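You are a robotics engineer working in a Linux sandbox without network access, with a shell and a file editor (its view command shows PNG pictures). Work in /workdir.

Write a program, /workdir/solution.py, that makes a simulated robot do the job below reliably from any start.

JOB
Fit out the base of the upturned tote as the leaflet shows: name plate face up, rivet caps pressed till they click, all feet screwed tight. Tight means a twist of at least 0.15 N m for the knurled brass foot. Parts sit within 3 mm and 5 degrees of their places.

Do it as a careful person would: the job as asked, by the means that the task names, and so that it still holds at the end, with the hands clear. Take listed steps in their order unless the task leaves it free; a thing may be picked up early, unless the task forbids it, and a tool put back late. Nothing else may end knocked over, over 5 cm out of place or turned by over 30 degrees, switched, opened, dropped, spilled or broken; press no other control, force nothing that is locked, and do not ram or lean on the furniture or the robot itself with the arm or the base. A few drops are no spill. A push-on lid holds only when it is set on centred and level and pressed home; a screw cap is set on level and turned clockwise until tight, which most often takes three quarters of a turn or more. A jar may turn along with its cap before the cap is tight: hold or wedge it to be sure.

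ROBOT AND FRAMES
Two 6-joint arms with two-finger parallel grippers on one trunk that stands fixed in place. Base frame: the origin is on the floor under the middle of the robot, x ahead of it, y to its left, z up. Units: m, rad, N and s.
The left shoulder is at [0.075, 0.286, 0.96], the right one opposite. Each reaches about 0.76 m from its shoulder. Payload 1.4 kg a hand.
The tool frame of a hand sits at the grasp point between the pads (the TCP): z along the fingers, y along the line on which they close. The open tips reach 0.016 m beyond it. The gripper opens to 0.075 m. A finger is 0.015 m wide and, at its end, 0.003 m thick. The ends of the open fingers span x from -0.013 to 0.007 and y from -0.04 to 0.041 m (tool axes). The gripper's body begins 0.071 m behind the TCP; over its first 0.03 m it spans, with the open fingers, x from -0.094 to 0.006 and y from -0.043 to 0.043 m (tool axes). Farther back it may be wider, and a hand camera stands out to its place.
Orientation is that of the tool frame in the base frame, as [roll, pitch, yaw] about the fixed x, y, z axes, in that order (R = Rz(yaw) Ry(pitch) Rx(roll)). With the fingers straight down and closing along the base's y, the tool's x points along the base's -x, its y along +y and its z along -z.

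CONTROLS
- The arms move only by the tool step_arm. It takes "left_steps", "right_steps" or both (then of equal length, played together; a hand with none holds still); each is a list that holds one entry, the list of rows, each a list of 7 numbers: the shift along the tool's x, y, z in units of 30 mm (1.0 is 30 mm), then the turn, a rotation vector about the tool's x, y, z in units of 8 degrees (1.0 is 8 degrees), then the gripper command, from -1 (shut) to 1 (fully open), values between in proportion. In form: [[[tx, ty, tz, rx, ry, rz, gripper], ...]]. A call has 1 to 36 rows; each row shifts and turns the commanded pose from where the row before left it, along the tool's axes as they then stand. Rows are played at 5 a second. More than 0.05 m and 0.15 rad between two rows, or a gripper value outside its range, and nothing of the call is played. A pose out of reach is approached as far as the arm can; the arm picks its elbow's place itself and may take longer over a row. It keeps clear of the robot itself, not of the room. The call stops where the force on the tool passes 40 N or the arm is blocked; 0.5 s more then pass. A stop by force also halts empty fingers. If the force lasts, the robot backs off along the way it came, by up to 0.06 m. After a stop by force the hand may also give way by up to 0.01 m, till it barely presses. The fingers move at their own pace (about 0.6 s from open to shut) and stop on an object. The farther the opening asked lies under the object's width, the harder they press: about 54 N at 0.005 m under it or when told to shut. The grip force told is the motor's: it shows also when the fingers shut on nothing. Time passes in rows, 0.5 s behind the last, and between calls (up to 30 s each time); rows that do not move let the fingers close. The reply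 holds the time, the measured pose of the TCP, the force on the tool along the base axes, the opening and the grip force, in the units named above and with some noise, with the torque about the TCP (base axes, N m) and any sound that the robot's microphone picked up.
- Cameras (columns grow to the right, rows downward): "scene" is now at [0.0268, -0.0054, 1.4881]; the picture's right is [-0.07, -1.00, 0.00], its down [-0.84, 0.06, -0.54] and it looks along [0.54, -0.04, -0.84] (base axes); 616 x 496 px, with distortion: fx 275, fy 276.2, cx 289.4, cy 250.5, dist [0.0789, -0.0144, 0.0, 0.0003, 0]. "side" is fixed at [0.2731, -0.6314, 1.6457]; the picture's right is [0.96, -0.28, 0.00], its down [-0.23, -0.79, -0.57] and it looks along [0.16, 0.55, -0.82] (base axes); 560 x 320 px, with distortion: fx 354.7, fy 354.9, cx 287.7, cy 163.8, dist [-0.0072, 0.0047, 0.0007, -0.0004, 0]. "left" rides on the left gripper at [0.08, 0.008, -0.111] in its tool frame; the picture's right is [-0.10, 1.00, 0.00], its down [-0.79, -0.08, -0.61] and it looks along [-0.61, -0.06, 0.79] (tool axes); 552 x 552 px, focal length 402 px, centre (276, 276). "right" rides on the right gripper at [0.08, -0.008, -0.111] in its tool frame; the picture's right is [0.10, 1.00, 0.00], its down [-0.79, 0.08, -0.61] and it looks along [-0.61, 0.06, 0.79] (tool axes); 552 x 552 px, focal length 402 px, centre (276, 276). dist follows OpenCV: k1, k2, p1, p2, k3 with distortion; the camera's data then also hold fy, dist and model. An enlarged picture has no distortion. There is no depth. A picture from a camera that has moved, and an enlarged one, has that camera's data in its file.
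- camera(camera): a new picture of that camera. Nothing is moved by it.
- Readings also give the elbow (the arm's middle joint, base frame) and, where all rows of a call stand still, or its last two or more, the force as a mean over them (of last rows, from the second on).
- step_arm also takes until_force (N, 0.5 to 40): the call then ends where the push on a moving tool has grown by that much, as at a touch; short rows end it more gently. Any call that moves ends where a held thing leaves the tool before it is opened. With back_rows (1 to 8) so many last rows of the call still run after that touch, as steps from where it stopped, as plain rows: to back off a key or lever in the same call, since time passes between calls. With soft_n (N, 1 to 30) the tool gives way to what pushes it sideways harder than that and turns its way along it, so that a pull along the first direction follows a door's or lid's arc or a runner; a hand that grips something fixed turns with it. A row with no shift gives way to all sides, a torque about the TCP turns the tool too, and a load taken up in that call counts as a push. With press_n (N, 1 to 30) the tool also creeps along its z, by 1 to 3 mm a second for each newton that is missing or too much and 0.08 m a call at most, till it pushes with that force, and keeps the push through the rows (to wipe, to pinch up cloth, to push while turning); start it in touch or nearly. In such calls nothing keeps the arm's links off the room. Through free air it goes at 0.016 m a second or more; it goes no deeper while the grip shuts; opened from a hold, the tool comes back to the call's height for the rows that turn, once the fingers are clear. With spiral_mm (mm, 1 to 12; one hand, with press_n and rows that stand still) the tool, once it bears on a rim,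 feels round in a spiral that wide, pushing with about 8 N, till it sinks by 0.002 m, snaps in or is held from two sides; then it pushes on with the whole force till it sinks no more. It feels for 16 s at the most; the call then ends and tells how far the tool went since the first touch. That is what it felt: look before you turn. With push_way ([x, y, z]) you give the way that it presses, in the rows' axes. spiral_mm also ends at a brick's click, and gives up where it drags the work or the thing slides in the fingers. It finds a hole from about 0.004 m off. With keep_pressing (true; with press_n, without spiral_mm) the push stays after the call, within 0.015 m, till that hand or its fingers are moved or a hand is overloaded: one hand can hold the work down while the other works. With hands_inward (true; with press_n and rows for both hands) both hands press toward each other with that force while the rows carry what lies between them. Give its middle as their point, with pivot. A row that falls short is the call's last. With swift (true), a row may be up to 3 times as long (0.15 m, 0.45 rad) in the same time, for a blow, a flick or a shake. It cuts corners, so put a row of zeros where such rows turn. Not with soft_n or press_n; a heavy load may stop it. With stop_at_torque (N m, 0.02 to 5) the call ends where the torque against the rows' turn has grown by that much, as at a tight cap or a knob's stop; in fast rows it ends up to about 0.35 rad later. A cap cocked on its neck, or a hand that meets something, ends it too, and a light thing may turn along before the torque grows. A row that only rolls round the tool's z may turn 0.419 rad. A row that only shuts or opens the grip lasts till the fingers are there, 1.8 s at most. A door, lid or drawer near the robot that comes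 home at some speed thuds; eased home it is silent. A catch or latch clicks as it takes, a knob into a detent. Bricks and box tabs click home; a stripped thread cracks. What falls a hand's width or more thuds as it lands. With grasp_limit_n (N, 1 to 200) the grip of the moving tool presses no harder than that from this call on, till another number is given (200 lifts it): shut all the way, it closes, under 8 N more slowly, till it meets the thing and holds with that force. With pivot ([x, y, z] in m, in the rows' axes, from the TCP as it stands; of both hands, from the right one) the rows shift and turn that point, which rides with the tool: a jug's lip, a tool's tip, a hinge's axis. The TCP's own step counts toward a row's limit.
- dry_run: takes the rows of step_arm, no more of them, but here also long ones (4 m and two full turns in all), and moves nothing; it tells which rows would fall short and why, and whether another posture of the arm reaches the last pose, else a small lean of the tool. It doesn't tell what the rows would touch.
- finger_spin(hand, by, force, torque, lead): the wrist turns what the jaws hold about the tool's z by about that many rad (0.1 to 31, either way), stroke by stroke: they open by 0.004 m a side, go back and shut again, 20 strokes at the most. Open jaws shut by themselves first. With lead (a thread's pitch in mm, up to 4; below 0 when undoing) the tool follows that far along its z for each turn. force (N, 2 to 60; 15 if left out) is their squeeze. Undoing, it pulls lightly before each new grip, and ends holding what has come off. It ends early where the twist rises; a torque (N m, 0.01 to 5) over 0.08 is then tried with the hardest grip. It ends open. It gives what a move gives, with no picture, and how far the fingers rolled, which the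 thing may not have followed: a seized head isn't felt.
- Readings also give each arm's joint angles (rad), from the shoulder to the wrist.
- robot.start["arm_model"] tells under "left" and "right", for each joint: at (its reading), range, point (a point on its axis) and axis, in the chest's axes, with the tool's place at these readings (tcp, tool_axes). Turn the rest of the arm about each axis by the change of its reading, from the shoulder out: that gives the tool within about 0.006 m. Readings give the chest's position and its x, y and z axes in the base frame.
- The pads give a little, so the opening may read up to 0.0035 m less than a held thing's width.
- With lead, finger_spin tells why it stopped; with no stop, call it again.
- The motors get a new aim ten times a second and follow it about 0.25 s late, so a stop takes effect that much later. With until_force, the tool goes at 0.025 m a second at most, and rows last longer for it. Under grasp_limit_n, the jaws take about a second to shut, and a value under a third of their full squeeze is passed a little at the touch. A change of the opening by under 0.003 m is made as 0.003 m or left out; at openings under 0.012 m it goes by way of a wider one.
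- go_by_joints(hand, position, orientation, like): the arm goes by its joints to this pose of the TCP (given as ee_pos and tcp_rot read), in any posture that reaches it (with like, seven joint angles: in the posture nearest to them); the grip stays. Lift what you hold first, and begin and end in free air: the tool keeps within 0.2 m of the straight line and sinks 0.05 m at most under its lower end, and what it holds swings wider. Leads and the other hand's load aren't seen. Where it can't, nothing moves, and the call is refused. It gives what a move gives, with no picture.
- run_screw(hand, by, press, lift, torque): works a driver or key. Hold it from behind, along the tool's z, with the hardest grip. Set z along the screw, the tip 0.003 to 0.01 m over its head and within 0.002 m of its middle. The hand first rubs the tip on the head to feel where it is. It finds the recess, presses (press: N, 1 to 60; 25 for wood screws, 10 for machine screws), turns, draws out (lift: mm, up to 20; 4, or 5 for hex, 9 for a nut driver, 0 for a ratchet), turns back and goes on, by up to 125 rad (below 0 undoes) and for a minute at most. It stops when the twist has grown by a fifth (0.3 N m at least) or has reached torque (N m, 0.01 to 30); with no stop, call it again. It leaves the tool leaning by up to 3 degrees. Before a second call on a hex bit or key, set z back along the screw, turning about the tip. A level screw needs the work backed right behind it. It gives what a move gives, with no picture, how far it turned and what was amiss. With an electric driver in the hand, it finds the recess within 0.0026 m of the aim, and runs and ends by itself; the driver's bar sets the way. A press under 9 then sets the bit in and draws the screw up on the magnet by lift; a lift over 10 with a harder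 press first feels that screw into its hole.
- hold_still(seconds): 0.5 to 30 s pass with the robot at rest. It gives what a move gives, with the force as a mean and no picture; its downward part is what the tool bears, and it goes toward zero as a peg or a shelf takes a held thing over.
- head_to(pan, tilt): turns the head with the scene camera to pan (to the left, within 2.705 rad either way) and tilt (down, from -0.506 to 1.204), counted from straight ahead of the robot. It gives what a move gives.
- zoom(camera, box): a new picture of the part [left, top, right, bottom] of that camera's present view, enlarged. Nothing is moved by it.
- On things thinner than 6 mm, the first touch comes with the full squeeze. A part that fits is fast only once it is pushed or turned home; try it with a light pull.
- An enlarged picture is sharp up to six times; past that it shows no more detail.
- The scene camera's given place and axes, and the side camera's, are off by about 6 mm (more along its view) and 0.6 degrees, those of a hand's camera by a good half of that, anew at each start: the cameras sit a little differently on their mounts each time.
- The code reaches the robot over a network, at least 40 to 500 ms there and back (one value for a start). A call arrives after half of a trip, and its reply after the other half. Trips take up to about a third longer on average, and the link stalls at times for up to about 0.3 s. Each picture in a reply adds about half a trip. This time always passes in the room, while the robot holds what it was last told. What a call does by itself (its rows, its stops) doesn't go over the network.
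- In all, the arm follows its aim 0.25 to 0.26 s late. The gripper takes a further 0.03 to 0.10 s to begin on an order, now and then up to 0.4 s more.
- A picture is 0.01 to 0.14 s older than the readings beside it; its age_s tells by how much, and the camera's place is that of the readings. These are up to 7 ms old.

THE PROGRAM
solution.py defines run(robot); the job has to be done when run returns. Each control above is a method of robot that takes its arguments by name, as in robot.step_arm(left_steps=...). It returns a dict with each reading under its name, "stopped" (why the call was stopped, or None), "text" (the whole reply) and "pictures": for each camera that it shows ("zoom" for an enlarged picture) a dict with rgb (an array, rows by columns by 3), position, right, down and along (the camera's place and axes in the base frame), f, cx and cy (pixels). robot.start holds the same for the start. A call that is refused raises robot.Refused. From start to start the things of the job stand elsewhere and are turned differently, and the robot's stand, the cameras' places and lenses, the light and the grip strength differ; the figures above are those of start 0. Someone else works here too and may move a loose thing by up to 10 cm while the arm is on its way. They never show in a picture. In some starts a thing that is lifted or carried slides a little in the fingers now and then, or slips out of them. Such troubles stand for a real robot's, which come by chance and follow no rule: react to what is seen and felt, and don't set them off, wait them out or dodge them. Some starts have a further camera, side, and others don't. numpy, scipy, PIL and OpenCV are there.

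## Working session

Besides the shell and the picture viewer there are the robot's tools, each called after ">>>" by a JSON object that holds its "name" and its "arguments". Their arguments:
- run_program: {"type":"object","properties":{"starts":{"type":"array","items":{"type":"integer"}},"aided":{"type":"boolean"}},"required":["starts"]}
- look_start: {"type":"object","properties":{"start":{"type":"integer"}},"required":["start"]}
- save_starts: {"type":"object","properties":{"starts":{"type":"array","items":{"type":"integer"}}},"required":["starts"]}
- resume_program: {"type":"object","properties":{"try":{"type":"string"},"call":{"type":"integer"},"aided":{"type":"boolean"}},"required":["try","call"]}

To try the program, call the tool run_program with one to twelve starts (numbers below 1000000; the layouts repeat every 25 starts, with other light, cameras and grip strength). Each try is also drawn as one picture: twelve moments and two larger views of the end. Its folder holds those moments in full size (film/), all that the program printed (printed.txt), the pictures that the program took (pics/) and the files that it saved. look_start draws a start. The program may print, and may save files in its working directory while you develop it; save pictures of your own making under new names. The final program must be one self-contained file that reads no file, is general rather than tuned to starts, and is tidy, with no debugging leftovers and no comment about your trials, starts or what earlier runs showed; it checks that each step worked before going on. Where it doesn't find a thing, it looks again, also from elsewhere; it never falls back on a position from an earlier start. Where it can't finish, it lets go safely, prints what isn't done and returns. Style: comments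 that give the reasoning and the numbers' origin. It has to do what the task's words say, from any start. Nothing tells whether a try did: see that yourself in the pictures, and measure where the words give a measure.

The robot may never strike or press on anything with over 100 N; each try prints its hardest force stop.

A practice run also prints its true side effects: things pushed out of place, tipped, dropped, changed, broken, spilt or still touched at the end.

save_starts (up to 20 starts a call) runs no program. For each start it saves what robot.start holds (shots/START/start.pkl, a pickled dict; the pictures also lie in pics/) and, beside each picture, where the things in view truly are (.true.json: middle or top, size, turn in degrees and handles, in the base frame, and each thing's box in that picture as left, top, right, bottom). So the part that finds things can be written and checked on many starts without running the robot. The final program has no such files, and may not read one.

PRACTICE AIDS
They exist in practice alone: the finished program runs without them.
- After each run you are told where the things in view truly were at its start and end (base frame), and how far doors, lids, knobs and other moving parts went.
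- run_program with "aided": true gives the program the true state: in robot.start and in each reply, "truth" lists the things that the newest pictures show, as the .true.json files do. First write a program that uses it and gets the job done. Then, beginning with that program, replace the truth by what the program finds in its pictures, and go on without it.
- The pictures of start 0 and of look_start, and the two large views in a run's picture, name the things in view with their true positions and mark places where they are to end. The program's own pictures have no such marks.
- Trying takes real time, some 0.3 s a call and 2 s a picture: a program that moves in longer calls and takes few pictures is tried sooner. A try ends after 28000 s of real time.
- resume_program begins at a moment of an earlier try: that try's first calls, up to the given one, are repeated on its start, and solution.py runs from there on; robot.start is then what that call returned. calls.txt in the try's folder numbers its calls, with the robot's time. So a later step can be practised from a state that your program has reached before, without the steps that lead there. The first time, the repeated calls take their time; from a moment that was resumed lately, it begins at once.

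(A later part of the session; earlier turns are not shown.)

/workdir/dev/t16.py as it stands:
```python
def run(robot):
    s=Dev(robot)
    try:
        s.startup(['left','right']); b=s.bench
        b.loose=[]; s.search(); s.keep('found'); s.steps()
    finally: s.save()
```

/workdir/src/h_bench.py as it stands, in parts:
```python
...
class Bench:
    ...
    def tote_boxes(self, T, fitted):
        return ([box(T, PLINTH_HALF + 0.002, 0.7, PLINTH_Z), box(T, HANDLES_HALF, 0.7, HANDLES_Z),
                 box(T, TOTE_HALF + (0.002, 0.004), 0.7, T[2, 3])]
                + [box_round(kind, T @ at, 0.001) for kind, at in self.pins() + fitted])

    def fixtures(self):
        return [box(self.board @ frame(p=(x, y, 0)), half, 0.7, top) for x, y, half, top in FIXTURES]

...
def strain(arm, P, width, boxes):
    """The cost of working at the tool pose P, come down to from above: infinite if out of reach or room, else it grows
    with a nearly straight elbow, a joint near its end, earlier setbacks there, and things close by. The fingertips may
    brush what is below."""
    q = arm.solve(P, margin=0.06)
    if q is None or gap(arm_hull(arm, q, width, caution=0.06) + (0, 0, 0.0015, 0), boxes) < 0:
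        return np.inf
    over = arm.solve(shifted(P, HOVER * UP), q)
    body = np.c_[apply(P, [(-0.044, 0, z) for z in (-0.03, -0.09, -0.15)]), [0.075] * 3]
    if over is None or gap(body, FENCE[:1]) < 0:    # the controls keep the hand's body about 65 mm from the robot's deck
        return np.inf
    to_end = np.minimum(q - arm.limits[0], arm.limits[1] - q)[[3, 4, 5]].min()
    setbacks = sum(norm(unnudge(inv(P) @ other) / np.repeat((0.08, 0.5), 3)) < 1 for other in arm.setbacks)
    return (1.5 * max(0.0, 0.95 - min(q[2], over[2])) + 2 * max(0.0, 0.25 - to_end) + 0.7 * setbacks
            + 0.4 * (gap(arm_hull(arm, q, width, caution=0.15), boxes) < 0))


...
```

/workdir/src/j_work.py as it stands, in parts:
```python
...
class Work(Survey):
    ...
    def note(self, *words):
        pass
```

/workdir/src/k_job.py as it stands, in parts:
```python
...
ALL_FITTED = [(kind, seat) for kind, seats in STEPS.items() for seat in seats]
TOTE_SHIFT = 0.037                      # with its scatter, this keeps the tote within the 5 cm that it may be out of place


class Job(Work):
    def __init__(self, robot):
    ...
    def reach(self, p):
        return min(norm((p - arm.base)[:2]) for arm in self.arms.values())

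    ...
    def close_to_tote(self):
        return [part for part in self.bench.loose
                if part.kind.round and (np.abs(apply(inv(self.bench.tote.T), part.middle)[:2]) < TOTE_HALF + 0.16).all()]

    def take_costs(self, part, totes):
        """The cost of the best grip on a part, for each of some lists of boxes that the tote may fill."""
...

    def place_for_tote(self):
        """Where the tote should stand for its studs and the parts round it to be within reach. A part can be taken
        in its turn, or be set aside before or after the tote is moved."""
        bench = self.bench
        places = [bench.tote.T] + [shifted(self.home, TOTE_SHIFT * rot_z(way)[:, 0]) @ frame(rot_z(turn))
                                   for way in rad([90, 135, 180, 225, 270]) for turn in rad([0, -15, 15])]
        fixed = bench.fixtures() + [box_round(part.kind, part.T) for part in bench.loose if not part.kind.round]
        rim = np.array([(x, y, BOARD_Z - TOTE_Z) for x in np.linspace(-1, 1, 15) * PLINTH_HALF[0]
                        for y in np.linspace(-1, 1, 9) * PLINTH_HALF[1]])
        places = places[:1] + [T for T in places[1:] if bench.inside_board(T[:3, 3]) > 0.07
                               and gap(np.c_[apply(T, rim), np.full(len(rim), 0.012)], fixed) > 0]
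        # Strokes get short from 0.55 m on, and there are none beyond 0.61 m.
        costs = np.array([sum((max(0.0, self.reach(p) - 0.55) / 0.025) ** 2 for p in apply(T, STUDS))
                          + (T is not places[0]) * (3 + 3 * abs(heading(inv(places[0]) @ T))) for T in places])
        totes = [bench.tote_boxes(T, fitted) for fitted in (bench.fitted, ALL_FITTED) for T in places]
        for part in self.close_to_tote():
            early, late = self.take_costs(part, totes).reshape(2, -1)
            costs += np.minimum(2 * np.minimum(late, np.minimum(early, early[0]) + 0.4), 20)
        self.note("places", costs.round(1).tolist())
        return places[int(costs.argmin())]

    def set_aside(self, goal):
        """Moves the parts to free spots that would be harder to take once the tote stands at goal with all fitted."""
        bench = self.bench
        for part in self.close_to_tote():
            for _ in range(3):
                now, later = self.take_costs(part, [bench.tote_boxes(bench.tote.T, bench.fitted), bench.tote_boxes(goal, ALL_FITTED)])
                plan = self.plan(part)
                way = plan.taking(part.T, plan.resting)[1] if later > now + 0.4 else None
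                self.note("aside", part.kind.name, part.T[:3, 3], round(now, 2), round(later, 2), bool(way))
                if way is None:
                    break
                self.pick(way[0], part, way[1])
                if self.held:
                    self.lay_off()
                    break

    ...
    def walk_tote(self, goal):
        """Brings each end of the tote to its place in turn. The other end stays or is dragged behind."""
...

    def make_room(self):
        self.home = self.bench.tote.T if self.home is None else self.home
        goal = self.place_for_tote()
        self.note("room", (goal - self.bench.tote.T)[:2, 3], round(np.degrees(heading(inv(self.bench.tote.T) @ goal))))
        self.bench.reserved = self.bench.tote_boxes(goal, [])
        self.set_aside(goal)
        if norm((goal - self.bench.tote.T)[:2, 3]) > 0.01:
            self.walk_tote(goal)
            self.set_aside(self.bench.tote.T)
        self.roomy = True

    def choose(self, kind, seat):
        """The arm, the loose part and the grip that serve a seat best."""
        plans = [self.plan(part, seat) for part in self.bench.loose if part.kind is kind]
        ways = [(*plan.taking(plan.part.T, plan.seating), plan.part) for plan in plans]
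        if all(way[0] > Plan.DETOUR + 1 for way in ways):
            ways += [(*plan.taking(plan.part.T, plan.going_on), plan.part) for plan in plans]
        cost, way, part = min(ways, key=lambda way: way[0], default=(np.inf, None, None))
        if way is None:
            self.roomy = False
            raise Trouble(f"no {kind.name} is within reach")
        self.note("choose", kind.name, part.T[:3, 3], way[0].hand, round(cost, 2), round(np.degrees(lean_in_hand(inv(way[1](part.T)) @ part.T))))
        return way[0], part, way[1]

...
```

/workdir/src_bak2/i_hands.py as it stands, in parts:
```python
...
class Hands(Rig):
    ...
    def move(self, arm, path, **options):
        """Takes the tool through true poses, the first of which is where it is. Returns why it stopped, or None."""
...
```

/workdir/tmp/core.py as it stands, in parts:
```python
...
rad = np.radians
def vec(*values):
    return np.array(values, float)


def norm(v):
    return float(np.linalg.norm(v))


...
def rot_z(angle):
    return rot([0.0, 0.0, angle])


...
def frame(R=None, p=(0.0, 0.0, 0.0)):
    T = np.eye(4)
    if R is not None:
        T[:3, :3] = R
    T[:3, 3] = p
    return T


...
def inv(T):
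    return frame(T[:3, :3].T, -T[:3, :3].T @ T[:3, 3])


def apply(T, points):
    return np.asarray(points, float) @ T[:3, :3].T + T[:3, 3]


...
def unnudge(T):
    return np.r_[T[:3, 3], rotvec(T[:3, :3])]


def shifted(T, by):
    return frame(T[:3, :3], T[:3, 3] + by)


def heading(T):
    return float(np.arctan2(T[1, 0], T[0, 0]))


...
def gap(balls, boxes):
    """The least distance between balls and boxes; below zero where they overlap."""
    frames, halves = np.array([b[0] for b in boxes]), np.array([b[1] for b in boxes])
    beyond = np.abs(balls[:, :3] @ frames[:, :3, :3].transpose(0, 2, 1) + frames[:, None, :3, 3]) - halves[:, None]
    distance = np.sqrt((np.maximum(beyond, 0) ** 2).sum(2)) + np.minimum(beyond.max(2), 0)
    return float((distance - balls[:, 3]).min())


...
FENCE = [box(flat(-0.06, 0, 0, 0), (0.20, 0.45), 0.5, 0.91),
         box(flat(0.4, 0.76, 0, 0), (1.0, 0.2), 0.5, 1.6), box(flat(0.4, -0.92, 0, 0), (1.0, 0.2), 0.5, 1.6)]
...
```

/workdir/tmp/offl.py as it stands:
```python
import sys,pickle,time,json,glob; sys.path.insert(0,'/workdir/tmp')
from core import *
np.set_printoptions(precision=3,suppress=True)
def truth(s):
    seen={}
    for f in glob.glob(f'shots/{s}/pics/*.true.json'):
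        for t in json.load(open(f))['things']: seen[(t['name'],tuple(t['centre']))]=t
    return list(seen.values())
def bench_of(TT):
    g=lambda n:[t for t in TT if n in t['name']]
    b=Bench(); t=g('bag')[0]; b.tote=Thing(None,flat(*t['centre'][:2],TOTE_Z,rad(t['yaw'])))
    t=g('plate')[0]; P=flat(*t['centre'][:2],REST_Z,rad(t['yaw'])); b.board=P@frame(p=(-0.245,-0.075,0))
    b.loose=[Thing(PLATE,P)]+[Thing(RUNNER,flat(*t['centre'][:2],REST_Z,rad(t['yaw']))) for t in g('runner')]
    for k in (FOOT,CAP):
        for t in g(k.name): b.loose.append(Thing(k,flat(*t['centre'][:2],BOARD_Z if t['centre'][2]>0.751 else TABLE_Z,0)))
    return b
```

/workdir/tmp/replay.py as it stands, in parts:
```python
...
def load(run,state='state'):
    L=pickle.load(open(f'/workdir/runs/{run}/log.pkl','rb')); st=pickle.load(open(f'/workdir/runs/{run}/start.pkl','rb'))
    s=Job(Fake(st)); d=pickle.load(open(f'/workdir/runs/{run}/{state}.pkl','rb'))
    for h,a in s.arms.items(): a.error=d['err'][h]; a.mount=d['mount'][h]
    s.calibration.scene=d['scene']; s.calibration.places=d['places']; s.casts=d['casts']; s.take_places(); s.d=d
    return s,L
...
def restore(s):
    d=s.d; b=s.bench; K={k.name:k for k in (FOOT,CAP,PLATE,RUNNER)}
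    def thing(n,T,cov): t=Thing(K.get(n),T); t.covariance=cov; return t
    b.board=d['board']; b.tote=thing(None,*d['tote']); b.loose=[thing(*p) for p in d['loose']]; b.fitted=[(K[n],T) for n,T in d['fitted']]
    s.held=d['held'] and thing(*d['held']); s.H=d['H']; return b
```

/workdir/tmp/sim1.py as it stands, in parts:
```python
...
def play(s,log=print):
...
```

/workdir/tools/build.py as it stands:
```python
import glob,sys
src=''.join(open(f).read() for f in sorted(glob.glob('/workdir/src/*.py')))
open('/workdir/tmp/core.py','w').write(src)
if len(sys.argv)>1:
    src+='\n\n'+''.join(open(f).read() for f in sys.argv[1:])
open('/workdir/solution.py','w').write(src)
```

```bash
cd /workdir && cp -r src src_bak5 && python3 - <<'E'
p='src/h_bench.py'; s=open(p).read()
old=s[s.index("    body = np.c_[apply(P, [(-0.044"):s.index("    to_end = ")]
new='''    # The controls keep the hand's body about 65 mm from the robot's deck, and the camera's middle 45 mm.
    body = np.c_[apply(P, [(-0.044, 0, z) for z in (-0.03, -0.09, -0.15)] + [(0.083, 0, -0.113)]), [0.075] * 3 + [0.058]]
    if over is None or gap(body, FENCE[:1]) < 0:
        return np.inf
'''
s=s.replace(old,new); open(p,'w').write(s)

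p='src/k_job.py'; s=open(p).read()
old=s[s.index("    def place_for_tote(self):"):s.index("        fixed = bench.fixtures()")]
new='''    def place_for_tote(self, around):
        """Where, near the pose around, the tote should stand for its studs and the parts round it to be within reach; and
        the cost of the hardest grip then. A part can be taken in its turn, or be set aside before or after the move."""
        bench = self.bench
        places = [bench.tote.T] + [shifted(around, TOTE_SHIFT * rot_z(way)[:, 0]) @ frame(rot_z(turn))
                                   for way in rad([90, 135, 180, 225, 270]) for turn in rad([0, -15, 15])]
'''
s=s.replace(old,new)
old=s[s.index("        totes = [bench.tote_boxes(T, fitted) for fitted in"):s.index("    def set_aside(self, goal):")]
new='''        astray = inv(around) @ places[0]
        costs[0] += 100 * (norm(astray[:2, 3]) > TOTE_SHIFT + 0.008 or abs(heading(astray)) > rad(24))
        totes = [bench.tote_boxes(T, fitted) for fitted in (bench.fitted, ALL_FITTED) for T in places]
        grips = [np.zeros(len(places))]
        for part in self.close_to_tote():
            early, late = self.take_costs(part, totes).reshape(2, -1)
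            grips.append(np.minimum(np.minimum(late, np.minimum(early, early[0]) + 0.4), 10))
        best = int(np.argmin(costs + 2 * np.sum(grips, 0)))
        self.note("places", (costs + 2 * np.sum(grips, 0)).round(1).tolist(), np.array(grips)[:, best] / 1000)
        return places[best], np.max(grips, 0)[best]

'''.replace("grips","efforts")
s=s.replace(old,new)
s=s.replace('''"""Moves the parts to free spots that would be harder to take once the tote stands at goal with all fitted."""''',
 '''"""Moves the parts to free spots that would be hard, or harder, to take once the tote stands at goal with all fitted."""''')
s=s.replace("if later > now + 0.4 else None","if later > min(now + 0.4, HARD / 2) else None")
old=s[s.index("    def make_room(self):"):s.index("    def choose(self, kind, seat):")]
new='''    def move_tote(self, goal):
        self.note("room", (goal - self.bench.tote.T)[:2, 3], round(np.degrees(heading(inv(self.bench.tote.T) @ goal))))
        self.bench.reserved = self.bench.tote_boxes(goal, [])
        self.set_aside(goal)
        if norm(unnudge(inv(goal) @ self.bench.tote.T) * (1, 1, 0, 0, 0, 0.1)) > 0.01:
            self.walk_tote(goal)
            self.set_aside(self.bench.tote.T)

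    def make_room(self):
        """Brings the tote into easy reach. If it would still hem a part in, it first goes farther till that is got out."""
        self.home = self.bench.tote.T if self.home is None else self.home
        goal, hardest = self.place_for_tote(self.home)
        if hardest > HARD:
            farther, then = self.place_for_tote(goal)
            if then < hardest - 0.5:
                self.move_tote(farther)
                goal, _ = self.place_for_tote(self.home)
        self.move_tote(goal)
        self.roomy = True

'''
s=s.replace(old,new)
s=s.replace('''may be out of place

''','''may be out of place
HARD = 2.2                              # the cost of a grip at the very end of both reach and room

''',1)
open(p,'w').write(s)
E
python3 tools/build.py dev/common.py dev/t16.py; cat tmp/sim1.py; sed -n '/def swing(self/,/def screw/p' src/j_work.py | tail -22
```

```text
import sys; sys.path.insert(0,'tmp')
from offl import *
import core
class Fake:
    def __init__(s,start): s.start=start
class Sim(Job):
    def note(s,*w):
        if w[0] in ('room','aside','places'): print('  ',*w)
    def pick(s,arm,part,grip):
        s.working=arm; s.H=squared(part.kind,inv(grip(part.T))@part.T); s.held=part; s.bench.loose.remove(part)
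    def put_down(s,arm,S):
        part,s.held=s.held,None; part.T=tipped(part.kind,S); s.bench.loose.append(part); print('   put at',part.T[:2,3])
    def walk_tote(s,goal): s.bench.tote.T=goal
def full_truth(n):
    TT=truth(n)
    import os,re
    extra=json.load(open('tmp/extra.json')) if os.path.exists('tmp/extra.json') else {}
    return TT+extra.get(str(n),[])
def make(n):
    s=Sim(Fake(pickle.load(open(f'shots/{n}/start.pkl','rb')))); TT=full_truth(n); b=s.bench=bench_of(TT)
    b.board[2,3]=BOARD_Z
    for p in b.loose:
        if p.kind.round:
            t=min([t for t in TT if p.kind.name in t['name']],key=lambda t:norm(np.array(t['centre'][:2])-p.T[:2,3]))
            if t['tilt']>170: p.T=p.T@frame(rot([np.pi,0,0]),(0,0,p.kind.height))
            elif t['tilt']>10:
                d=np.sign(t['centre'][0]-b.board[0,3]); p.T=frame(rot([0,d*rad(t['tilt']),0]),t['centre'])@frame(p=(0,0,-p.kind.height/2))
    return s
def tipped(kind,S):
    z=S[:3,2]; t=np.arccos(z[2]); goal=0 if t<rad(45) else np.pi if t>rad(125) else rad(92)
    ax=np.cross(UP,z); R=rot(unit(ax)*(goal-t))@S[:3,:3] if norm(ax)>1e-6 else S[:3,:3]
    T=frame(R,S[:3,3]); return shifted(T,(BOARD_Z-lowest(kind,T))*UP)
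def play(s,log=print):
    b=s.bench; worst=0
    for kind,seats in STEPS.items():
        for seat in s.hardest_first(seats):
            out=[]; t0=time.time()
            if not any(p.kind is kind for p in b.loose): log('  ',kind.name,'unknown'); continue
            for leg in range(6):
                try: arm,part,grip=s.choose(kind,seat)
                except Trouble as e: out.append('NO GRIP'); worst=np.inf; break
                P=grip(part.T); H=squared(kind,inv(P)@part.T); c0=strain(arm,P,opening(kind),s.obstacles(arm,part))
                b.loose.remove(part); cost,(to,S)=s.plan(part,seat).going_on(arm,H)
                out.append(f"{arm.hand[0]} {part.T[:2,3].round(2)} tilt {np.degrees(part.tilt):.0f} grip {c0:.1f} lean {np.degrees(lean_in_hand(H)):.0f} {'seat' if to else 'DOWN'} {cost:.1f}")
                if S is None: worst=np.inf; break
                if to:
                    b.fitted.append((kind,seat))
                    if kind is FOOT:
                        c=min((stroke(a,frame(p=(b.tote.T@seat)[:3,3]),s.obstacles(a,seat)) for a in s.arms.values()),key=lambda w:w[0])
                        out.append('NO STROKE' if np.isinf(c[0]) else f'stroke {c[0]:.1f} lean {np.degrees(c[1]):.0f} by {np.degrees(c[2]-c[3]):.0f}')
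                    break
                part.T=tipped(kind,S) if kind.round else S; b.loose.append(part)
            log('  ',kind.name,f'{time.time()-t0:.0f}s',' | '.join(out))
if __name__=='__main__':
    for n in map(int,sys.argv[1:]):
        print('layout',n); s=make(n)
        t0=time.time(); s.make_room(); print('   room time',round(time.time()-t0))
        play(s); sys.stdout.flush()
            raise Trouble("the stud is not in the hand")
        start, stood, point, pull = arm.tool, self.bench.tote.T, FINGERTIPS[0], 8 * UP
        for _ in range(35):
            gone = apply(arm.tool, point) - apply(start, point)
            left = (way - gone) * (1, 1, 0)
            self.bench.tote.T = shifted(stood, gone * (0.6, 0.6, 0))        # roughly, till it is looked at again
            self.note("swing", gone, pull / 1000, arm.force / 1000)
            if norm(left) < 0.003 or norm(pull[:2]) > 13 or pull[2] > 23:
                break
            step = left * min(1.0, 0.004 / norm(left)) * (gone[2] > 0.002 or pull[2] > 15)
            lag = step if norm(pull[:2]) == 0 else ahead - gone * (1, 1, 0)
            ahead = gone * (1, 1, 0) + step
            pull = pull + 250 * lag + 300 * (0.005 - gone[2]) * UP
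            if self.bear(arm, [(shifted(start, ahead + 0.003 * UP), 0)], point, pull):
                break
        for share in (0.6, 0.3, 0.0):
            self.bear(arm, [(shifted(start, gone * (1, 1, 0)), 0)], point, share * pull[2] * UP)
        self.ease_off(arm)
        self.jaws(arm, opening(STUD))
        self.rise(arm)

    def screw(self, at):
```

```bash
cd /workdir && cat > tmp/sim2.py <<'E'
import sys; sys.path.insert(0,'tmp')
from sim1 import *
import replay
for run in sys.argv[1:]:
    j,L=replay.load(run,'found'); replay.restore(j); j.__class__=Sim
    print(run); t0=time.time(); j.make_room(); print('   room time',round(time.time()-t0)); play(j); sys.stdout.flush()
E
(timeout 560 python3 tmp/sim2.py 044_start3 > tmp/a.txt 2>&1 &  timeout 560 python3 tmp/sim1.py 1 2 > tmp/b.txt 2>&1; wait); cut -c1-260 tmp/a.txt tmp/b.txt
```

```text
044_start3
   places [40.0, 25.9, 25.5, 44.7, 26.3, 25.4, 44.4, 43.2, 43.8] [0.   0.   0.   0.   0.01]
   places [40.0, 25.2, 26.0, 25.9, 26.0, 25.1, 11.8, 12.1, 12.0, 10.7, 11.6, 12.9] [0.    0.    0.    0.    0.003]
   room [-0.052 -0.052] -15
   aside cap [ 0.358 -0.137  0.749] 0.0 inf True
   put at [ 0.383 -0.281]
   aside foot [0.379 0.085 0.749] 0.0 0.03 False
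   aside foot [ 0.614 -0.122  0.749] inf 0.31 False
   aside foot [0.648 0.004 0.74 ] inf 2.72 False
   aside foot [0.379 0.085 0.749] 0.03 0.03 False
   aside cap [ 0.528 -0.325  0.749] 0.0 0.0 False
   aside foot [ 0.454 -0.336  0.749] 0.0 0.0 False
   aside foot [ 0.614 -0.122  0.749] 0.31 0.31 False
   aside foot [0.648 0.004 0.74 ] 2.72 2.72 True
   put at [0.397 0.169]
   aside cap [ 0.383 -0.281  0.749] 0.0 0.0 False
   places [100.7, 5.9, 3.9, 6.8, 5.3, 3.8, 6.5, 5.4, 6.0] [0. 0. 0. 0. 0. 0. 0.]
   room [0.026 0.026] 0
   aside foot [0.379 0.085 0.749] 0.03 0.0 False
   aside cap [ 0.528 -0.325  0.749] 0.0 0.0 False
   aside foot [ 0.454 -0.336  0.749] 0.0 0.0 False
   aside foot [ 0.614 -0.122  0.749] 0.31 0.36 False
   aside cap [ 0.383 -0.281  0.749] 0.0 0.0 False
   aside foot [0.397 0.169 0.749] 0.0 0.0 False
   aside foot [0.379 0.085 0.749] 0.0 0.0 False
   aside cap [ 0.528 -0.325  0.749] 0.0 0.0 False
   aside foot [ 0.454 -0.336  0.749] 0.0 0.0 False
   aside foot [ 0.614 -0.122  0.749] 0.36 0.36 False
   aside cap [ 0.383 -0.281  0.749] 0.0 0.0 False
   aside foot [0.397 0.169 0.749] 0.0 0.0 False
   room time 277
   plate 1s r [ 0.55 -0.26] tilt 0 grip 0.0 lean 30 seat 0.4
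   cap 5s r [ 0.53 -0.32] tilt 0 grip 0.0 lean -20 seat 0.1
   cap 0s r [ 0.38 -0.28] tilt 0 grip 0.0 lean -0 seat 0.0
   runner 46s l [0.5  0.24] tilt 0 grip 0.0 lean -0 DOWN 3.3 | r [0.4  0.26] tilt 0 grip 0.2 lean 35 seat 0.3
   runner 3s l [0.57 0.24] tilt 0 grip 0.0 lean 25 seat 0.5
   foot 15s l [0.38 0.08] tilt 0 grip 0.0 lean 30 seat 0.3 | stroke 1.9 lean 40 by 80
   foot 7s l [0.4  0.17] tilt 0 grip 0.0 lean -10 seat 0.1 | stroke 1.2 lean 25 by 120
   foot 3s r [ 0.45 -0.34] tilt 0 grip 0.0 lean -0 seat 0.0 | stroke 1.1 lean 10 by 150
   foot 2s r [ 0.61 -0.12] tilt 0 grip 0.1 lean 35 seat 0.3 | stroke 1.0 lean 0 by 150
layout 1
   places [40.0, 5.2, 6.9, 7.1, 7.4, 10.4, 8.8, 26.5] [0.    0.    0.    0.001]
   room [-0.037  0.   ] 0
   aside foot [ 0.585 -0.091  0.749] inf 0.41 False
   aside foot [ 0.418 -0.277  0.749] 0.0 0.0 False
   aside cap [ 0.597 -0.007  0.749] inf 0.7 False
   aside foot [ 0.585 -0.091  0.749] 0.41 0.41 False
   aside foot [ 0.418 -0.277  0.749] 0.0 0.0 False
   aside cap [ 0.597 -0.007  0.749] 0.7 0.7 False
   room time 42
   plate 0s r [ 0.52 -0.31] tilt 0 grip 0.0 lean 10 seat 0.3
   cap 3s r [ 0.48 -0.41] tilt 0 grip 0.0 lean -0 seat 0.0
   cap 3s l [ 0.6  -0.01] tilt 0 grip 0.3 lean 35 seat 0.3
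   runner 7s l [0.47 0.19] tilt 0 grip 0.0 lean 35 seat 0.8
   runner 1s l [0.54 0.19] tilt 0 grip 0.0 lean 30 seat 0.4
   foot 12s l [0.37 0.24] tilt 0 grip 0.0 lean 25 seat 0.1 | stroke 1.4 lean 30 by 100
   foot 5s r [ 0.42 -0.28] tilt 0 grip 0.0 lean -0 seat 0.0 | stroke 1.1 lean 10 by 150
   foot 8s r [ 0.58 -0.09] tilt 0 grip 0.2 lean 30 seat 0.2 | stroke 1.0 lean 5 by 150
   foot 3s l [0.6  0.25] tilt 0 grip 0.0 lean 35 seat 0.4 | stroke 1.0 lean 0 by 150
layout 2
   places [20.4, 5.7, 6.0, 24.1, 24.1, 7.3, 24.8, 24.7] [0.    0.001 0.    0.   ]
   room [-0.037  0.   ] 0
   aside foot [ 0.647 -0.082  0.74 ] inf 1.19 False
   aside foot [ 0.368 -0.228  0.749] 0.0 0.03 False
   aside cap [ 0.617 -0.237  0.749] 0.19 0.13 False
   aside foot [ 0.647 -0.082  0.74 ] 1.19 1.19 True
   put at [ 0.445 -0.29 ]
   aside foot [ 0.368 -0.228  0.749] 0.03 0.03 False
   aside cap [ 0.617 -0.237  0.749] 0.13 0.13 False
   room time 63
   plate 0s r [ 0.55 -0.3 ] tilt 0 grip 0.0 lean 15 seat 0.3
   cap 3s r [ 0.48 -0.37] tilt 0 grip 0.0 lean -5 seat 0.1
   cap 1s r [ 0.62 -0.24] tilt 0 grip 0.0 lean 25 seat 0.1
   runner 8s l [0.49 0.2 ] tilt 0 grip 0.0 lean 35 seat 1.0
   runner 1s l [0.55 0.2 ] tilt 0 grip 0.0 lean 30 seat 0.4
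   foot 14s l [0.35 0.24] tilt 0 grip 0.0 lean 25 seat 0.1 | stroke 1.5 lean 35 by 100
   foot 6s r [ 0.37 -0.23] tilt 0 grip 0.0 lean -10 seat 0.1 | stroke 1.1 lean 15 by 140
   foot 2s r [ 0.36 -0.37] tilt 0 grip 0.0 lean -0 seat 0.0 | stroke 1.1 lean 20 by 150
   foot 1s r [ 0.45 -0.29] tilt 0 grip 0.0 lean 0 seat 0.0 | stroke 1.0 lean 0 by 150
```

```bash
cd /workdir && cat > tmp/far2.py <<'E'
import sys; sys.path.insert(0,'tmp')
from replay import *
s,L=load('044_start3','found'); b=restore(s)
part=max(b.loose,key=lambda p:p.T[0,3]); goal=shifted(b.tote.T,vec(-.026,-.026,0))@frame(rot_z(rad(-15)))
opts=[(sh,w,t) for sh in (0.037,0.06,0.08) for w in (135,180,225,270) for t in (0,-15,15)]
T=[shifted(goal,sh*rot_z(rad(w))[:,0])@frame(rot_z(rad(t))) for sh,w,t in opts]+[shifted(goal,vec(0,-2,0))]
c=s.take_costs(part,[b.tote_boxes(t,[]) for t in T]); print(c[:-1].reshape(3,4,3).round(2),c[-1])
E
time python3 tmp/far2.py
```

```text
[[[ inf  inf  inf]
  [2.99 3.12 3.39]
  [2.72 2.85 2.99]
  [3.39 2.99 2.85]]

 [[3.5  3.1  3.5 ]
  [2.99 1.68 2.85]
  [1.28 1.28 1.28]
  [1.68 1.28 1.68]]

 [[3.1  2.81 3.1 ]
  [1.68 1.28 1.68]
  [1.28 1.28 1.28]
  [1.28 1.28 1.28]]] 1.2779457241873025
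real	0m8.408s
user	0m7.696s
sys	0m0.441s
```

```bash
cd /workdir && python3 - <<'E'
p='src/k_job.py'; s=open(p).read()
s=s.replace('''    def place_for_tote(self, around):
        """Where, near the pose around, the tote should stand''','''    def place_for_tote(self, around, shift=TOTE_SHIFT):
        """Where, near the pose around, the tote should stand''')
s=s.replace("[shifted(around, TOTE_SHIFT * rot_z(way)","[shifted(around, shift * rot_z(way)")
s=s.replace("> TOTE_SHIFT + 0.008 or","> shift + 0.008 or")
s=s.replace("self.place_for_tote(goal)","self.place_for_tote(goal, 0.06)")
s=s.replace("np.array(efforts)[:, best] / 1000","np.array(efforts)[:, best].round(2).tolist()")
open(p,'w').write(s)
E
python3 tools/build.py dev/common.py dev/t16.py; sed -n '/def place_for_tote/,/def set_aside/p' src/k_job.py
```

```text
    def place_for_tote(self, around, shift=TOTE_SHIFT):
        """Where, near the pose around, the tote should stand for its studs and the parts round it to be within reach; and
        the cost of the hardest grip then. A part can be taken in its turn, or be set aside before or after the move."""
        bench = self.bench
        places = [bench.tote.T] + [shifted(around, shift * rot_z(way)[:, 0]) @ frame(rot_z(turn))
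                                   for way in rad([90, 135, 180, 225, 270]) for turn in rad([0, -15, 15])]
        fixed = bench.fixtures() + [box_round(part.kind, part.T) for part in bench.loose if not part.kind.round]
        rim = np.array([(x, y, BOARD_Z - TOTE_Z) for x in np.linspace(-1, 1, 15) * PLINTH_HALF[0]
                        for y in np.linspace(-1, 1, 9) * PLINTH_HALF[1]])
        places = places[:1] + [T for T in places[1:] if bench.inside_board(T[:3, 3]) > 0.07
                               and gap(np.c_[apply(T, rim), np.full(len(rim), 0.012)], fixed) > 0]
        # Strokes get short from 0.55 m on, and there are none beyond 0.61 m.
        costs = np.array([sum((max(0.0, self.reach(p) - 0.55) / 0.025) ** 2 for p in apply(T, STUDS))
                          + (T is not places[0]) * (3 + 3 * abs(heading(inv(places[0]) @ T))) for T in places])
        astray = inv(around) @ places[0]
        costs[0] += 100 * (norm(astray[:2, 3]) > shift + 0.008 or abs(heading(astray)) > rad(24))
        totes = [bench.tote_boxes(T, fitted) for fitted in (bench.fitted, ALL_FITTED) for T in places]
        efforts = [np.zeros(len(places))]
        for part in self.close_to_tote():
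            early, late = self.take_costs(part, totes).reshape(2, -1)
            efforts.append(np.minimum(np.minimum(late, np.minimum(early, early[0]) + 0.4), 10))
        best = int(np.argmin(costs + 2 * np.sum(efforts, 0)))
        self.note("places", (costs + 2 * np.sum(efforts, 0)).round(1).tolist(), np.array(efforts)[:, best].round(2).tolist())
        return places[best], np.max(efforts, 0)[best]

    def set_aside(self, goal):
```

>>> {"name": "run_program", "arguments": {"starts": [3,2], "aided": true}}

```text
start 3: the program ran to its end; ended at 2838 s after 1369 calls; force stops 0; side effects: none; picture: runs/045_start3/film.png
truly, at the start (base frame, m): upturned tote bag middle [0.495, -0.02, 0.818], turned -90.0 degrees; leather runner middle [0.487, 0.255, 0.759], turned -90.0 degrees; leather runner middle [0.553, 0.255, 0.759], turned -90.0 degrees; brass name plate middle [0.55, -0.245, 0.758], turned -90.0 degrees; rivet cap middle [0.356, -0.127, 0.754], turned 13.0 degrees; rivet cap middle [0.533, -0.307, 0.754], turned -165.0 degrees; knurled brass foot middle [0.369, 0.101, 0.757], turned 141.0 degrees; knurled brass foot middle [0.641, 0.024, 0.748], turned 110.0 degrees; knurled brass foot middle [0.457, -0.32, 0.757], turned 70.0 degrees; knurled brass foot middle [0.611, -0.103, 0.757], turned 162.0 degrees; tote job board middle [0.475, 0.0, 0.748], turned -90.0 degrees
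truly, at the end (base frame, m): upturned tote bag middle [0.467, -0.061, 0.818], turned -97.0 degrees; leather runner middle [0.505, -0.065, 0.876], turned -97.0 degrees; leather runner middle [0.431, -0.056, 0.876], turned -97.0 degrees; brass name plate middle [0.467, -0.06, 0.875], turned -97.0 degrees; rivet cap middle [0.463, -0.091, 0.883], turned -141.0 degrees; rivet cap middle [0.471, -0.03, 0.883], turned 65.0 degrees; knurled brass foot middle [0.442, 0.029, 0.887], turned 139.0 degrees; knurled brass foot middle [0.686, -0.041, 0.75], turned 109.0 degrees; knurled brass foot middle [0.515, 0.019, 0.887], turned 148.0 degrees; knurled brass foot middle [0.493, -0.15, 0.887], turned 45.0 degrees
 23.2, 23.6, 24.0, 23.2, 23.6, 24.0, 23.6, 24.0] [0.0, 10.0]
1341 places [20.0, 23.0, 23.8, 23.8, 23.0, 23.8, 23.8, 23.0, 23.8, 23.8, 23.0, 23.8, 23.8] [0.0, 10.0]
1341 room [0.0, 0.0] 0
1341 aside foot [700.7, -59.6, 751.0] inf inf False
Fitting a foot: no foot is within reach.
1345 places [20.0, 23.2, 23.7, 24.0, 23.2, 23.6, 24.0, 23.2, 23.6, 24.0, 23.6, 24.0] [0.0, 10.0]
1345 places [20.0, 23.0, 23.8, 23.8, 23.0, 23.8, 23.8, 23.0, 23.8, 23.8, 23.0, 23.8, 23.8] [0.0, 10.0]
1345 room [0.0, 0.0] 0
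1345 aside foot [700.7, -59.6, 751.0] inf inf False
Fitting a foot: no foot is within reach.
1349 places [20.0, 23.2, 23.7, 24.0, 23.2, 23.6, 24.0, 23.2, 23.6, 24.0, 23.6, 24.0] [0.0, 10.0]
1349 places [20.0, 23.0, 23.8, 23.8, 23.0, 23.8, 23.8, 23.0, 23.8, 23.8, 23.0, 23.8, 23.8] [0.0, 10.0]
1349 room [0.0, 0.0] 0
1349 aside foot [700.7, -59.6, 751.0] inf inf False
Fitting a foot: no foot is within reach.
1353 places [20.0, 23.2, 23.7, 24.0, 23.2, 23.6, 24.0, 23.2, 23.6, 24.0, 23.6, 24.0] [0.0, 10.0]
1353 places [20.0, 23.0, 23.8, 23.8, 23.0, 23.8, 23.8, 23.0, 23.8, 23.8, 23.0, 23.8, 23.8] [0.0, 10.0]
1353 room [0.0, 0.0] 0
1353 aside foot [700.7, -59.6, 751.0] inf inf False
Fitting a foot: no foot is within reach.
1357 places [20.0, 23.2, 23.7, 24.0, 23.2, 23.6, 24.0, 23.2, 23.6, 24.0, 23.6, 24.0] [0.0, 10.0]
1357 places [20.0, 23.0, 23.8, 23.8, 23.0, 23.8, 23.8, 23.0, 23.8, 23.8, 23.0, 23.8, 23.8] [0.0, 10.0]
1357 room [0.0, 0.0] 0
1357 aside foot [700.7, -59.6, 751.0] inf inf False
Fitting a foot: no foot is within reach.
1361 places [20.0, 23.2, 23.7, 24.0, 23.2, 23.6, 24.0, 23.2, 23.6, 24.0, 23.6, 24.0] [0.0, 10.0]
1361 places [20.0, 23.0, 23.8, 23.8, 23.0, 23.8, 23.8, 23.0, 23.8, 23.8, 23.0, 23.8, 23.8] [0.0, 10.0]
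1361 room [0.0, 0.0] 0
1361 aside foot [700.7, -59.6, 751.0] inf inf False
Fitting a foot: no foot is within reach.
1365 places [20.0, 23.2, 23.7, 24.0, 23.2, 23.6, 24.0, 23.2, 23.6, 24.0, 23.6, 24.0] [0.0, 10.0]
1365 places [20.0, 23.0, 23.8, 23.8, 23.0, 23.8, 23.8, 23.0, 23.8, 23.8, 23.0, 23.8, 23.8] [0.0, 10.0]
1365 room [0.0, 0.0] 0
1365 aside foot [700.7, -59.6, 751.0] inf inf False
Fitting a foot: no foot is within reach.
1369 places [20.0, 23.2, 23.7, 24.0, 23.2, 23.6, 24.0, 23.2, 23.6, 24.0, 23.6, 24.0] [0.0, 10.0]
1369 places [20.0, 23.0, 23.8, 23.8, 23.0, 23.8, 23.8, 23.0, 23.8, 23.8, 23.0, 23.8, 23.8] [0.0, 10.0]
1369 room [0.0, 0.0] 0
1369 aside foot [700.7, -59.6, 751.0] inf inf False
Fitting a foot: no foot is within reach.
GAVE UP

start 2: the program ran to its end; ended at 2276 s after 1138 calls; force stops 0; side effects: none; picture: runs/045_start2/film.png
truly, at the start (base frame, m): upturned tote bag middle [0.495, -0.07, 0.818], turned -90.0 degrees; leather runner middle [0.487, 0.205, 0.759], turned -90.0 degrees; leather runner middle [0.553, 0.205, 0.759], turned -90.0 degrees; brass name plate middle [0.55, -0.295, 0.758], turned -90.0 degrees; rivet cap middle [0.617, -0.237, 0.754], turned 95.0 degrees; rivet cap middle [0.484, -0.37, 0.754], turned -94.0 degrees; knurled brass foot middle [0.647, -0.082, 0.748], turned -162.0 degrees; knurled brass foot middle [0.351, 0.236, 0.757], turned -50.0 degrees; knurled brass foot middle [0.368, -0.228, 0.757], turned -77.0 degrees; knurled brass foot middle [0.364, -0.366, 0.757], turned 62.0 degrees; tote job board middle [0.475, -0.05, 0.748], turned -90.0 degrees
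truly, at the end (base frame, m): upturned tote bag middle [0.459, -0.069, 0.818], turned -104.0 degrees; leather runner middle [0.494, -0.078, 0.876], turned 76.0 degrees; leather runner middle [0.424, -0.061, 0.876], turned -104.0 degrees; brass name plate middle [0.459, -0.068, 0.875], turned -104.0 degrees; rivet cap middle [0.452, -0.099, 0.883], turned 10.0 degrees; rivet cap middle [0.466, -0.039, 0.883], turned 166.0 degrees; knurled brass foot middle [0.403, -0.143, 0.887], turned -86.0 degrees; knurled brass foot middle [0.515, 0.005, 0.887], turned -42.0 degrees; knurled brass foot middle [0.475, -0.16, 0.887], turned 86.0 degrees; knurled brass foot middle [0.443, 0.022, 0.887], turned -161.0 degrees
se is now the measured one [30.0, -20.0, -30.0] [-1.4, 0.5, 0.0] 0.0202 34.7
1005 seated foot True [86.2, 37.7, 5.5] 1.3
1008 turn 3.98 3 stopped in row 3 (right hand): the torque grew by the amount asked; the commanded pose is now the measured one [10.0, 100.0, -150.0] [-1.4, -0.7, -0.2] 0.0202 34.8
1011 seated foot True [86.3, 37.7, 5.6] 1.4
1012 DONE ('foot', [84.4, 37.5, 12.5], 190.0, 0, 'bag', [0.459, -0.069, 0.818], -104.0, 0) t 2010.5 cpu 228
kept foot2 at call 1012
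1012 choose foot [672.3, -126.8, 740.0] right 1.16 40
1016 spot foot 1.22 [-2.4, -6.0, 0.0] 0
1026 going on 0.51 True 41
1034 aim [[0.8, 0.6]] over [[1.0, 0.8, 17.4]]
1038 dab [[0.7, -0.4, 11.8]] [[-0.4, 0.1, 8.4]] 0.99 [85.3, -36.4, 16.5] 24.0 0
1043 seated foot True [85.8, -36.7, 8.2] 0.6
1043 stroke right 1.03 5.0 126.0 -24.0
1046 seated foot True [86.3, -37.1, 10.2] 1.0
1050 turn 0.0 150 None [210.0, -150.0, 40.0] [-2.8, -1.7, 0.3] 0.0209 35.9
1054 seated foot True [86.1, -36.9, 9.3] 0.4
1059 turn 0.42 150 None [80.0, -60.0, 70.0] [-3.9, -3.1, 2.2] 0.0202 34.0
1063 seated foot True [86.2, -36.9, 8.4] 0.4
1069 turn 0.83 150 None [10.0, 60.0, 120.0] [5.7, 1.3, 5.4] 0.0202 34.4
1073 seated foot True [86.1, -36.9, 8.1] 0.3
1077 turn 1.25 150 None [230.0, -60.0, 40.0] [4.0, 0.8, 2.6] 0.0202 33.5
1081 seated foot True [86.0, -37.0, 7.6] 0.5
1085 turn 1.66 150 None [190.0, -70.0, 80.0] [3.6, 0.0, 2.6] 0.0202 33.4
1089 seated foot True [86.0, -36.8, 7.0] 0.4
1094 turn 2.08 150 None [110.0, -60.0, 40.0] [2.4, 0.2, 1.9] 0.0202 33.2
1098 seated foot True [86.0, -37.0, 6.6] 0.5
1101 turn 2.5 149 None [210.0, -80.0, 90.0] [2.9, 0.0, 1.1] 0.0202 33.5
1105 seated foot True [85.9, -37.1, 5.5] 0.8
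1110 turn 2.91 150 None [170.0, -120.0, 90.0] [-0.1, 1.1, 0.7] 0.0202 33.5
1114 seated foot True [85.9, -37.2, 5.2] 0.9
1117 turn 3.33 150 None [40.0, 140.0, 90.0] [7.9, 1.5, 2.4] 0.0202 32.6
1121 seated foot True [85.8, -37.0, 5.3] 0.8
1124 turn 3.74 135 stopped in row 28 (right hand): the torque grew by the amount asked; the commanded pose is now the measured one [-10.0, 40.0, -20.0] [1.3, -0.5, 0.9] 0.0202 33.6
1127 seated foot True [86.0, -37.0, 5.1] 0.6
1133 turn 4.12 31 stopped in row 8 (right hand): the torque grew by the amount asked; the commanded pose is now the measured one [20.0, -10.0, -90.0] [2.0, 2.0, 1.6] 0.0202 32.3
1136 seated foot True [86.0, -37.0, 5.4] 0.4
1137 DONE ('foot', [85.3, -36.4, 12.5], 18.0, 0, 'bag', [0.459, -0.069, 0.818], -104.0, 0) t 2268.7 cpu 234
kept foot3 at call 1137
```

```bash
cd /workdir; grep -v -E "^[0-9]+ (turn|seated|aim|dab|swing)" runs/045_start3/printed.txt | cut -c1-200 | head -130 | tail -n +14
```

```text
98 search left 28.8 82.6
102 inspect foot left 1.18 [647.9, 4.0, 740.0] 0
kept found at call 102
102 places [40.0, 25.9, 25.5, 44.8, 13.3, 25.4, 44.5, 43.2, 43.8] [0.0, 0.28, 0.05, 1.41, 3.39]
102 places [40.0, 12.0, 12.8, 10.9, 11.7, 8.5, 7.1, 7.7] [0.0, 0.4, 0.0, 0.36, 1.27]
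102 room [-68.6, -68.6] 0
102 aside cap [363.0, -143.7, 749.0] 0.0 inf True
108 spot cap 1.19 [-3.6, 7.1, 0.0] 0
127 spot cap 1.25 [0.2, -2.1, -3.9] 0
127 aside foot [378.4, 84.4, 749.0] 0.0 0.0 False
127 aside foot [613.8, -122.8, 749.0] inf 0.36 False
127 aside foot [647.9, 4.0, 740.0] inf 1.27 False
127 walk [[-68.6, -68.6, 0.0], [-68.6, -68.6, 0.0]]
171 walk [[-31.3, -28.8, 0.5], [-31.1, -28.9, 0.7]]
Fitting a plate: the tote is not where it was.
180 places [108.3, 12.7, 12.3, 14.5, 12.2, 12.1, 14.2, 13.1, 13.7] [0.0, 0.0, 0.0, 0.0, 0.36, 3.79, 0.0]
180 places [8.3, 12.0, 12.0, 11.2, 11.0, 8.9, 10.2, 6.9, 7.6, 6.3, 9.4] [0.0, 0.0, 0.0, 0.0, 0.36, 1.27, 0.0]
180 room [-31.2, -28.8] 0
180 aside foot [378.4, 84.4, 749.0] 0.03 0.0 False
180 aside cap [528.1, -324.5, 749.0] 0.0 0.0 False
180 aside foot [454.0, -335.5, 749.0] 0.0 0.0 False
180 aside foot [613.8, -122.8, 749.0] 0.76 0.36 False
180 aside foot [647.9, 4.0, 740.0] 3.39 1.27 True
185 spot foot 0.51 [-5.3, 2.2, 5.2] 33
185 aside foot [640.0, 6.4, 746.0] 2.62 2.06 True
188 spot foot 0.69 [-2.2, 0.7, -0.1] 32
188 aside foot [637.9, 6.9, 745.8] 2.85 2.07 True
192 spot foot 0.96 [4.4, -4.5, -0.2] 30
192 aside cap [381.9, -343.5, 749.0] 0.0 0.0 False
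192 walk [[-31.3, -28.8, -0.0], [-31.1, -28.9, -0.0]]
Fitting a plate: the hand is held up.
206 places [104.9, 9.7, 9.5, 11.2, 10.0, 9.5, 11.2, 9.6, 9.4, 11.2, 9.4] [0.0, 0.05, 0.0, 0.0, 0.31, 2.48, 0.0]
206 places [4.9, 9.8, 10.6, 9.2, 7.5, 8.2, 7.1, 7.8, 9.3] [0.0, 0.0, 0.0, 0.0, 0.36, 2.08, 0.0]
206 room [5.0, 37.3] -13
206 aside foot [378.4, 84.4, 749.0] 0.0 0.05 False
206 aside cap [528.1, -324.5, 749.0] 0.0 0.0 False
206 aside foot [454.0, -335.5, 749.0] 0.0 0.0 False
206 aside foot [613.8, -122.8, 749.0] 0.36 0.31 False
206 aside foot [642.3, 2.5, 745.5] 2.08 3.23 True
211 spot foot 1.11 [2.4, 1.5, 0.4] 34
230 STOPPED stopped in row 9 (left hand): the held thing left the tool; the commanded pose is now the measured one
Fitting a plate: the way was cut short: stopped in row 9 (left hand): the held thing left the tool; the commanded pose is now the measured one.
244 inspect foot left 0.88 [700.7, -59.6, 751.0] 88
244 places [100.7, 4.8, 4.6, 6.2, 5.1, 4.5, 6.2, 4.6, 4.4, 6.2, 4.4] [0.0, 0.05, 0.0, 0.0, 0.31, 0.0]
244 room [4.9, 37.2] -13
244 aside foot [378.4, 84.4, 749.0] 0.0 0.05 False
244 aside cap [528.1, -324.5, 749.0] 0.0 0.0 False
244 aside foot [454.0, -335.5, 749.0] 0.0 0.0 False
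244 aside foot [613.8, -122.8, 749.0] 0.36 0.31 False
244 aside cap [381.9, -343.5, 749.0] 0.0 0.0 False
244 walk [[-24.7, 44.4, 1.2], [34.4, 30.1, -0.5]]
276 walk [[-42.8, 16.3, 1.2], [8.0, 3.2, -0.5]]
Fitting a plate: the hand is held up.
292 places [21.4, 25.5, 24.5, 27.0, 25.3, 24.4, 27.0, 24.8, 24.3, 26.4, 24.3] [0.0, 0.05, 0.0, 0.0, 0.67, 0.0, 10.0]
292 places [21.4, 24.0, 24.4, 24.4, 25.1, 25.2, 24.4, 25.1, 25.3, 23.6, 24.3, 26.0] [0.0, 0.05, 0.0, 0.0, 0.67, 0.0, 10.0]
292 room [0.0, 0.0] 0
292 aside foot [378.4, 84.4, 749.0] 0.05 0.05 False
292 aside cap [528.1, -324.5, 749.0] 0.0 0.0 False
292 aside foot [454.0, -335.5, 749.0] 0.0 0.0 False
292 aside foot [613.8, -122.8, 749.0] 0.67 0.67 False
292 aside cap [381.9, -343.5, 749.0] 0.0 0.0 False
292 aside foot [700.7, -59.6, 751.0] inf inf False
292 choose plate [546.5, -263.8, 757.0] right 0.82 35
297 spot plate 1.18 [1.7, -1.7, 0.0] 0
313 going on 0.32 True 34
314 STOPPED stopped in row 4 (right hand): the held thing left the tool; the commanded pose is now the measured one
Fitting a plate: the way was cut short: stopped in row 4 (right hand): the held thing left the tool; the commanded pose is now the measured one.
331 inspect plate right 0.99 [548.1, -267.7, 757.0] 0
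331 places [21.4, 25.5, 24.5, 27.0, 25.3, 24.4, 27.0, 24.8, 24.3, 26.4, 24.3] [0.0, 0.05, 0.0, 0.0, 0.67, 0.0, 10.0]
331 places [21.4, 24.0, 24.4, 24.4, 25.1, 25.2, 24.4, 25.1, 25.3, 23.6, 24.3, 26.0] [0.0, 0.05, 0.0, 0.0, 0.67, 0.0, 10.0]
331 room [0.0, 0.0] 0
331 aside foot [378.4, 84.4, 749.0] 0.05 0.05 False
331 aside cap [528.1, -324.5, 749.0] 0.0 0.0 False
331 aside foot [454.0, -335.5, 749.0] 0.0 0.0 False
331 aside foot [613.8, -122.8, 749.0] 0.67 0.67 False
331 aside cap [381.9, -343.5, 749.0] 0.0 0.0 False
331 aside foot [700.7, -59.6, 751.0] inf inf False
331 choose plate [548.1, -267.7, 757.0] right 1.52 35
334 spot plate 1.14 [1.4, -1.7, 0.0] 0
344 going on 1.26 True 35
381 DONE ('plate', [-0.0, 0.0, 0.5], 0.0, 0, 'bag', [0.467, -0.06, 0.818], -97.0, 0) t 1064.1 cpu 581
kept plate0 at call 381
381 choose cap [528.1, -324.5, 749.0] right 0.14 -10
386 spot cap 1.13 [0.6, 0.4, 0.0] 0
394 going on 0.08 True -10
431 press 12 10.9 [1.3, 0.9, 3.1] False None
432 HEARD : snap
432 press 19 19.2 [3.3, -0.4, 4.7] True None
436 DONE ('cap', [-30.3, 0.3, 8.5], 163.0, 0, 'bag', [0.467, -0.06, 0.818], -97.0, 0) t 1154.6 cpu 588
kept cap0 at call 436
436 choose cap [381.9, -343.5, 749.0] right 0.0 0
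440 spot cap 1.26 [0.4, -0.1, 0.0] 0
449 going on 0.4 True 0
492 press 12 10.8 [-1.9, -2.4, 2.7] False None
493 HEARD : snap
493 press 19 18.9 [-2.6, -2.0, 4.4] True None
497 DONE ('cap', [31.3, -0.2, 8.5], -43.0, 0, 'bag', [0.467, -0.06, 0.818], -97.0, 0) t 1244.4 cpu 591
kept cap1 at call 497
497 choose runner [502.5, 241.8, 757.0] left 2.4 40
503 spot runner 1.17 [-1.9, 2.2, 0.0] 0
513 going on 1.53 True 40
Fitting a runner: the runner does not go on.
689 spot runner 1.13 [-0.3, -0.6, 0.4] 0
693 choose runner [392.4, 199.6, 749.0] left 2.52 -30
697 spot runner 1.04 [-2.1, 2.2, 0.0] 0
713 going on 0.95 True -30
745 DONE ('runner', [-0.5, 37.2, 1.5], 0.0, 0, 'bag', [0.467, -0.06, 0.818], -97.0, 0) t 1626.9 cpu 649
kept runner0 at call 745
745 choose runner [567.3, 241.4, 757.0] left 0.91 30
749 spot runner 1.05 [-1.2, -1.6, 0.0] 0
757 going on 0.52 True 30
778 DONE ('runner', [0.4, -36.2, 1.5], 0.0, 0, 'bag', [0.467, -0.06, 0.818], -97.0, 0) t 1678.1 cpu 653
kept runner1 at call 778
778 choose foot [454.0, -335.5, 749.0] right 0.51 30
783 spot foot 1.22 [-0.1, -0.3, 0.0] 0
791 going on 0.32 True 30
819 stroke left 1.74 35.0 7.0 -73.0
```

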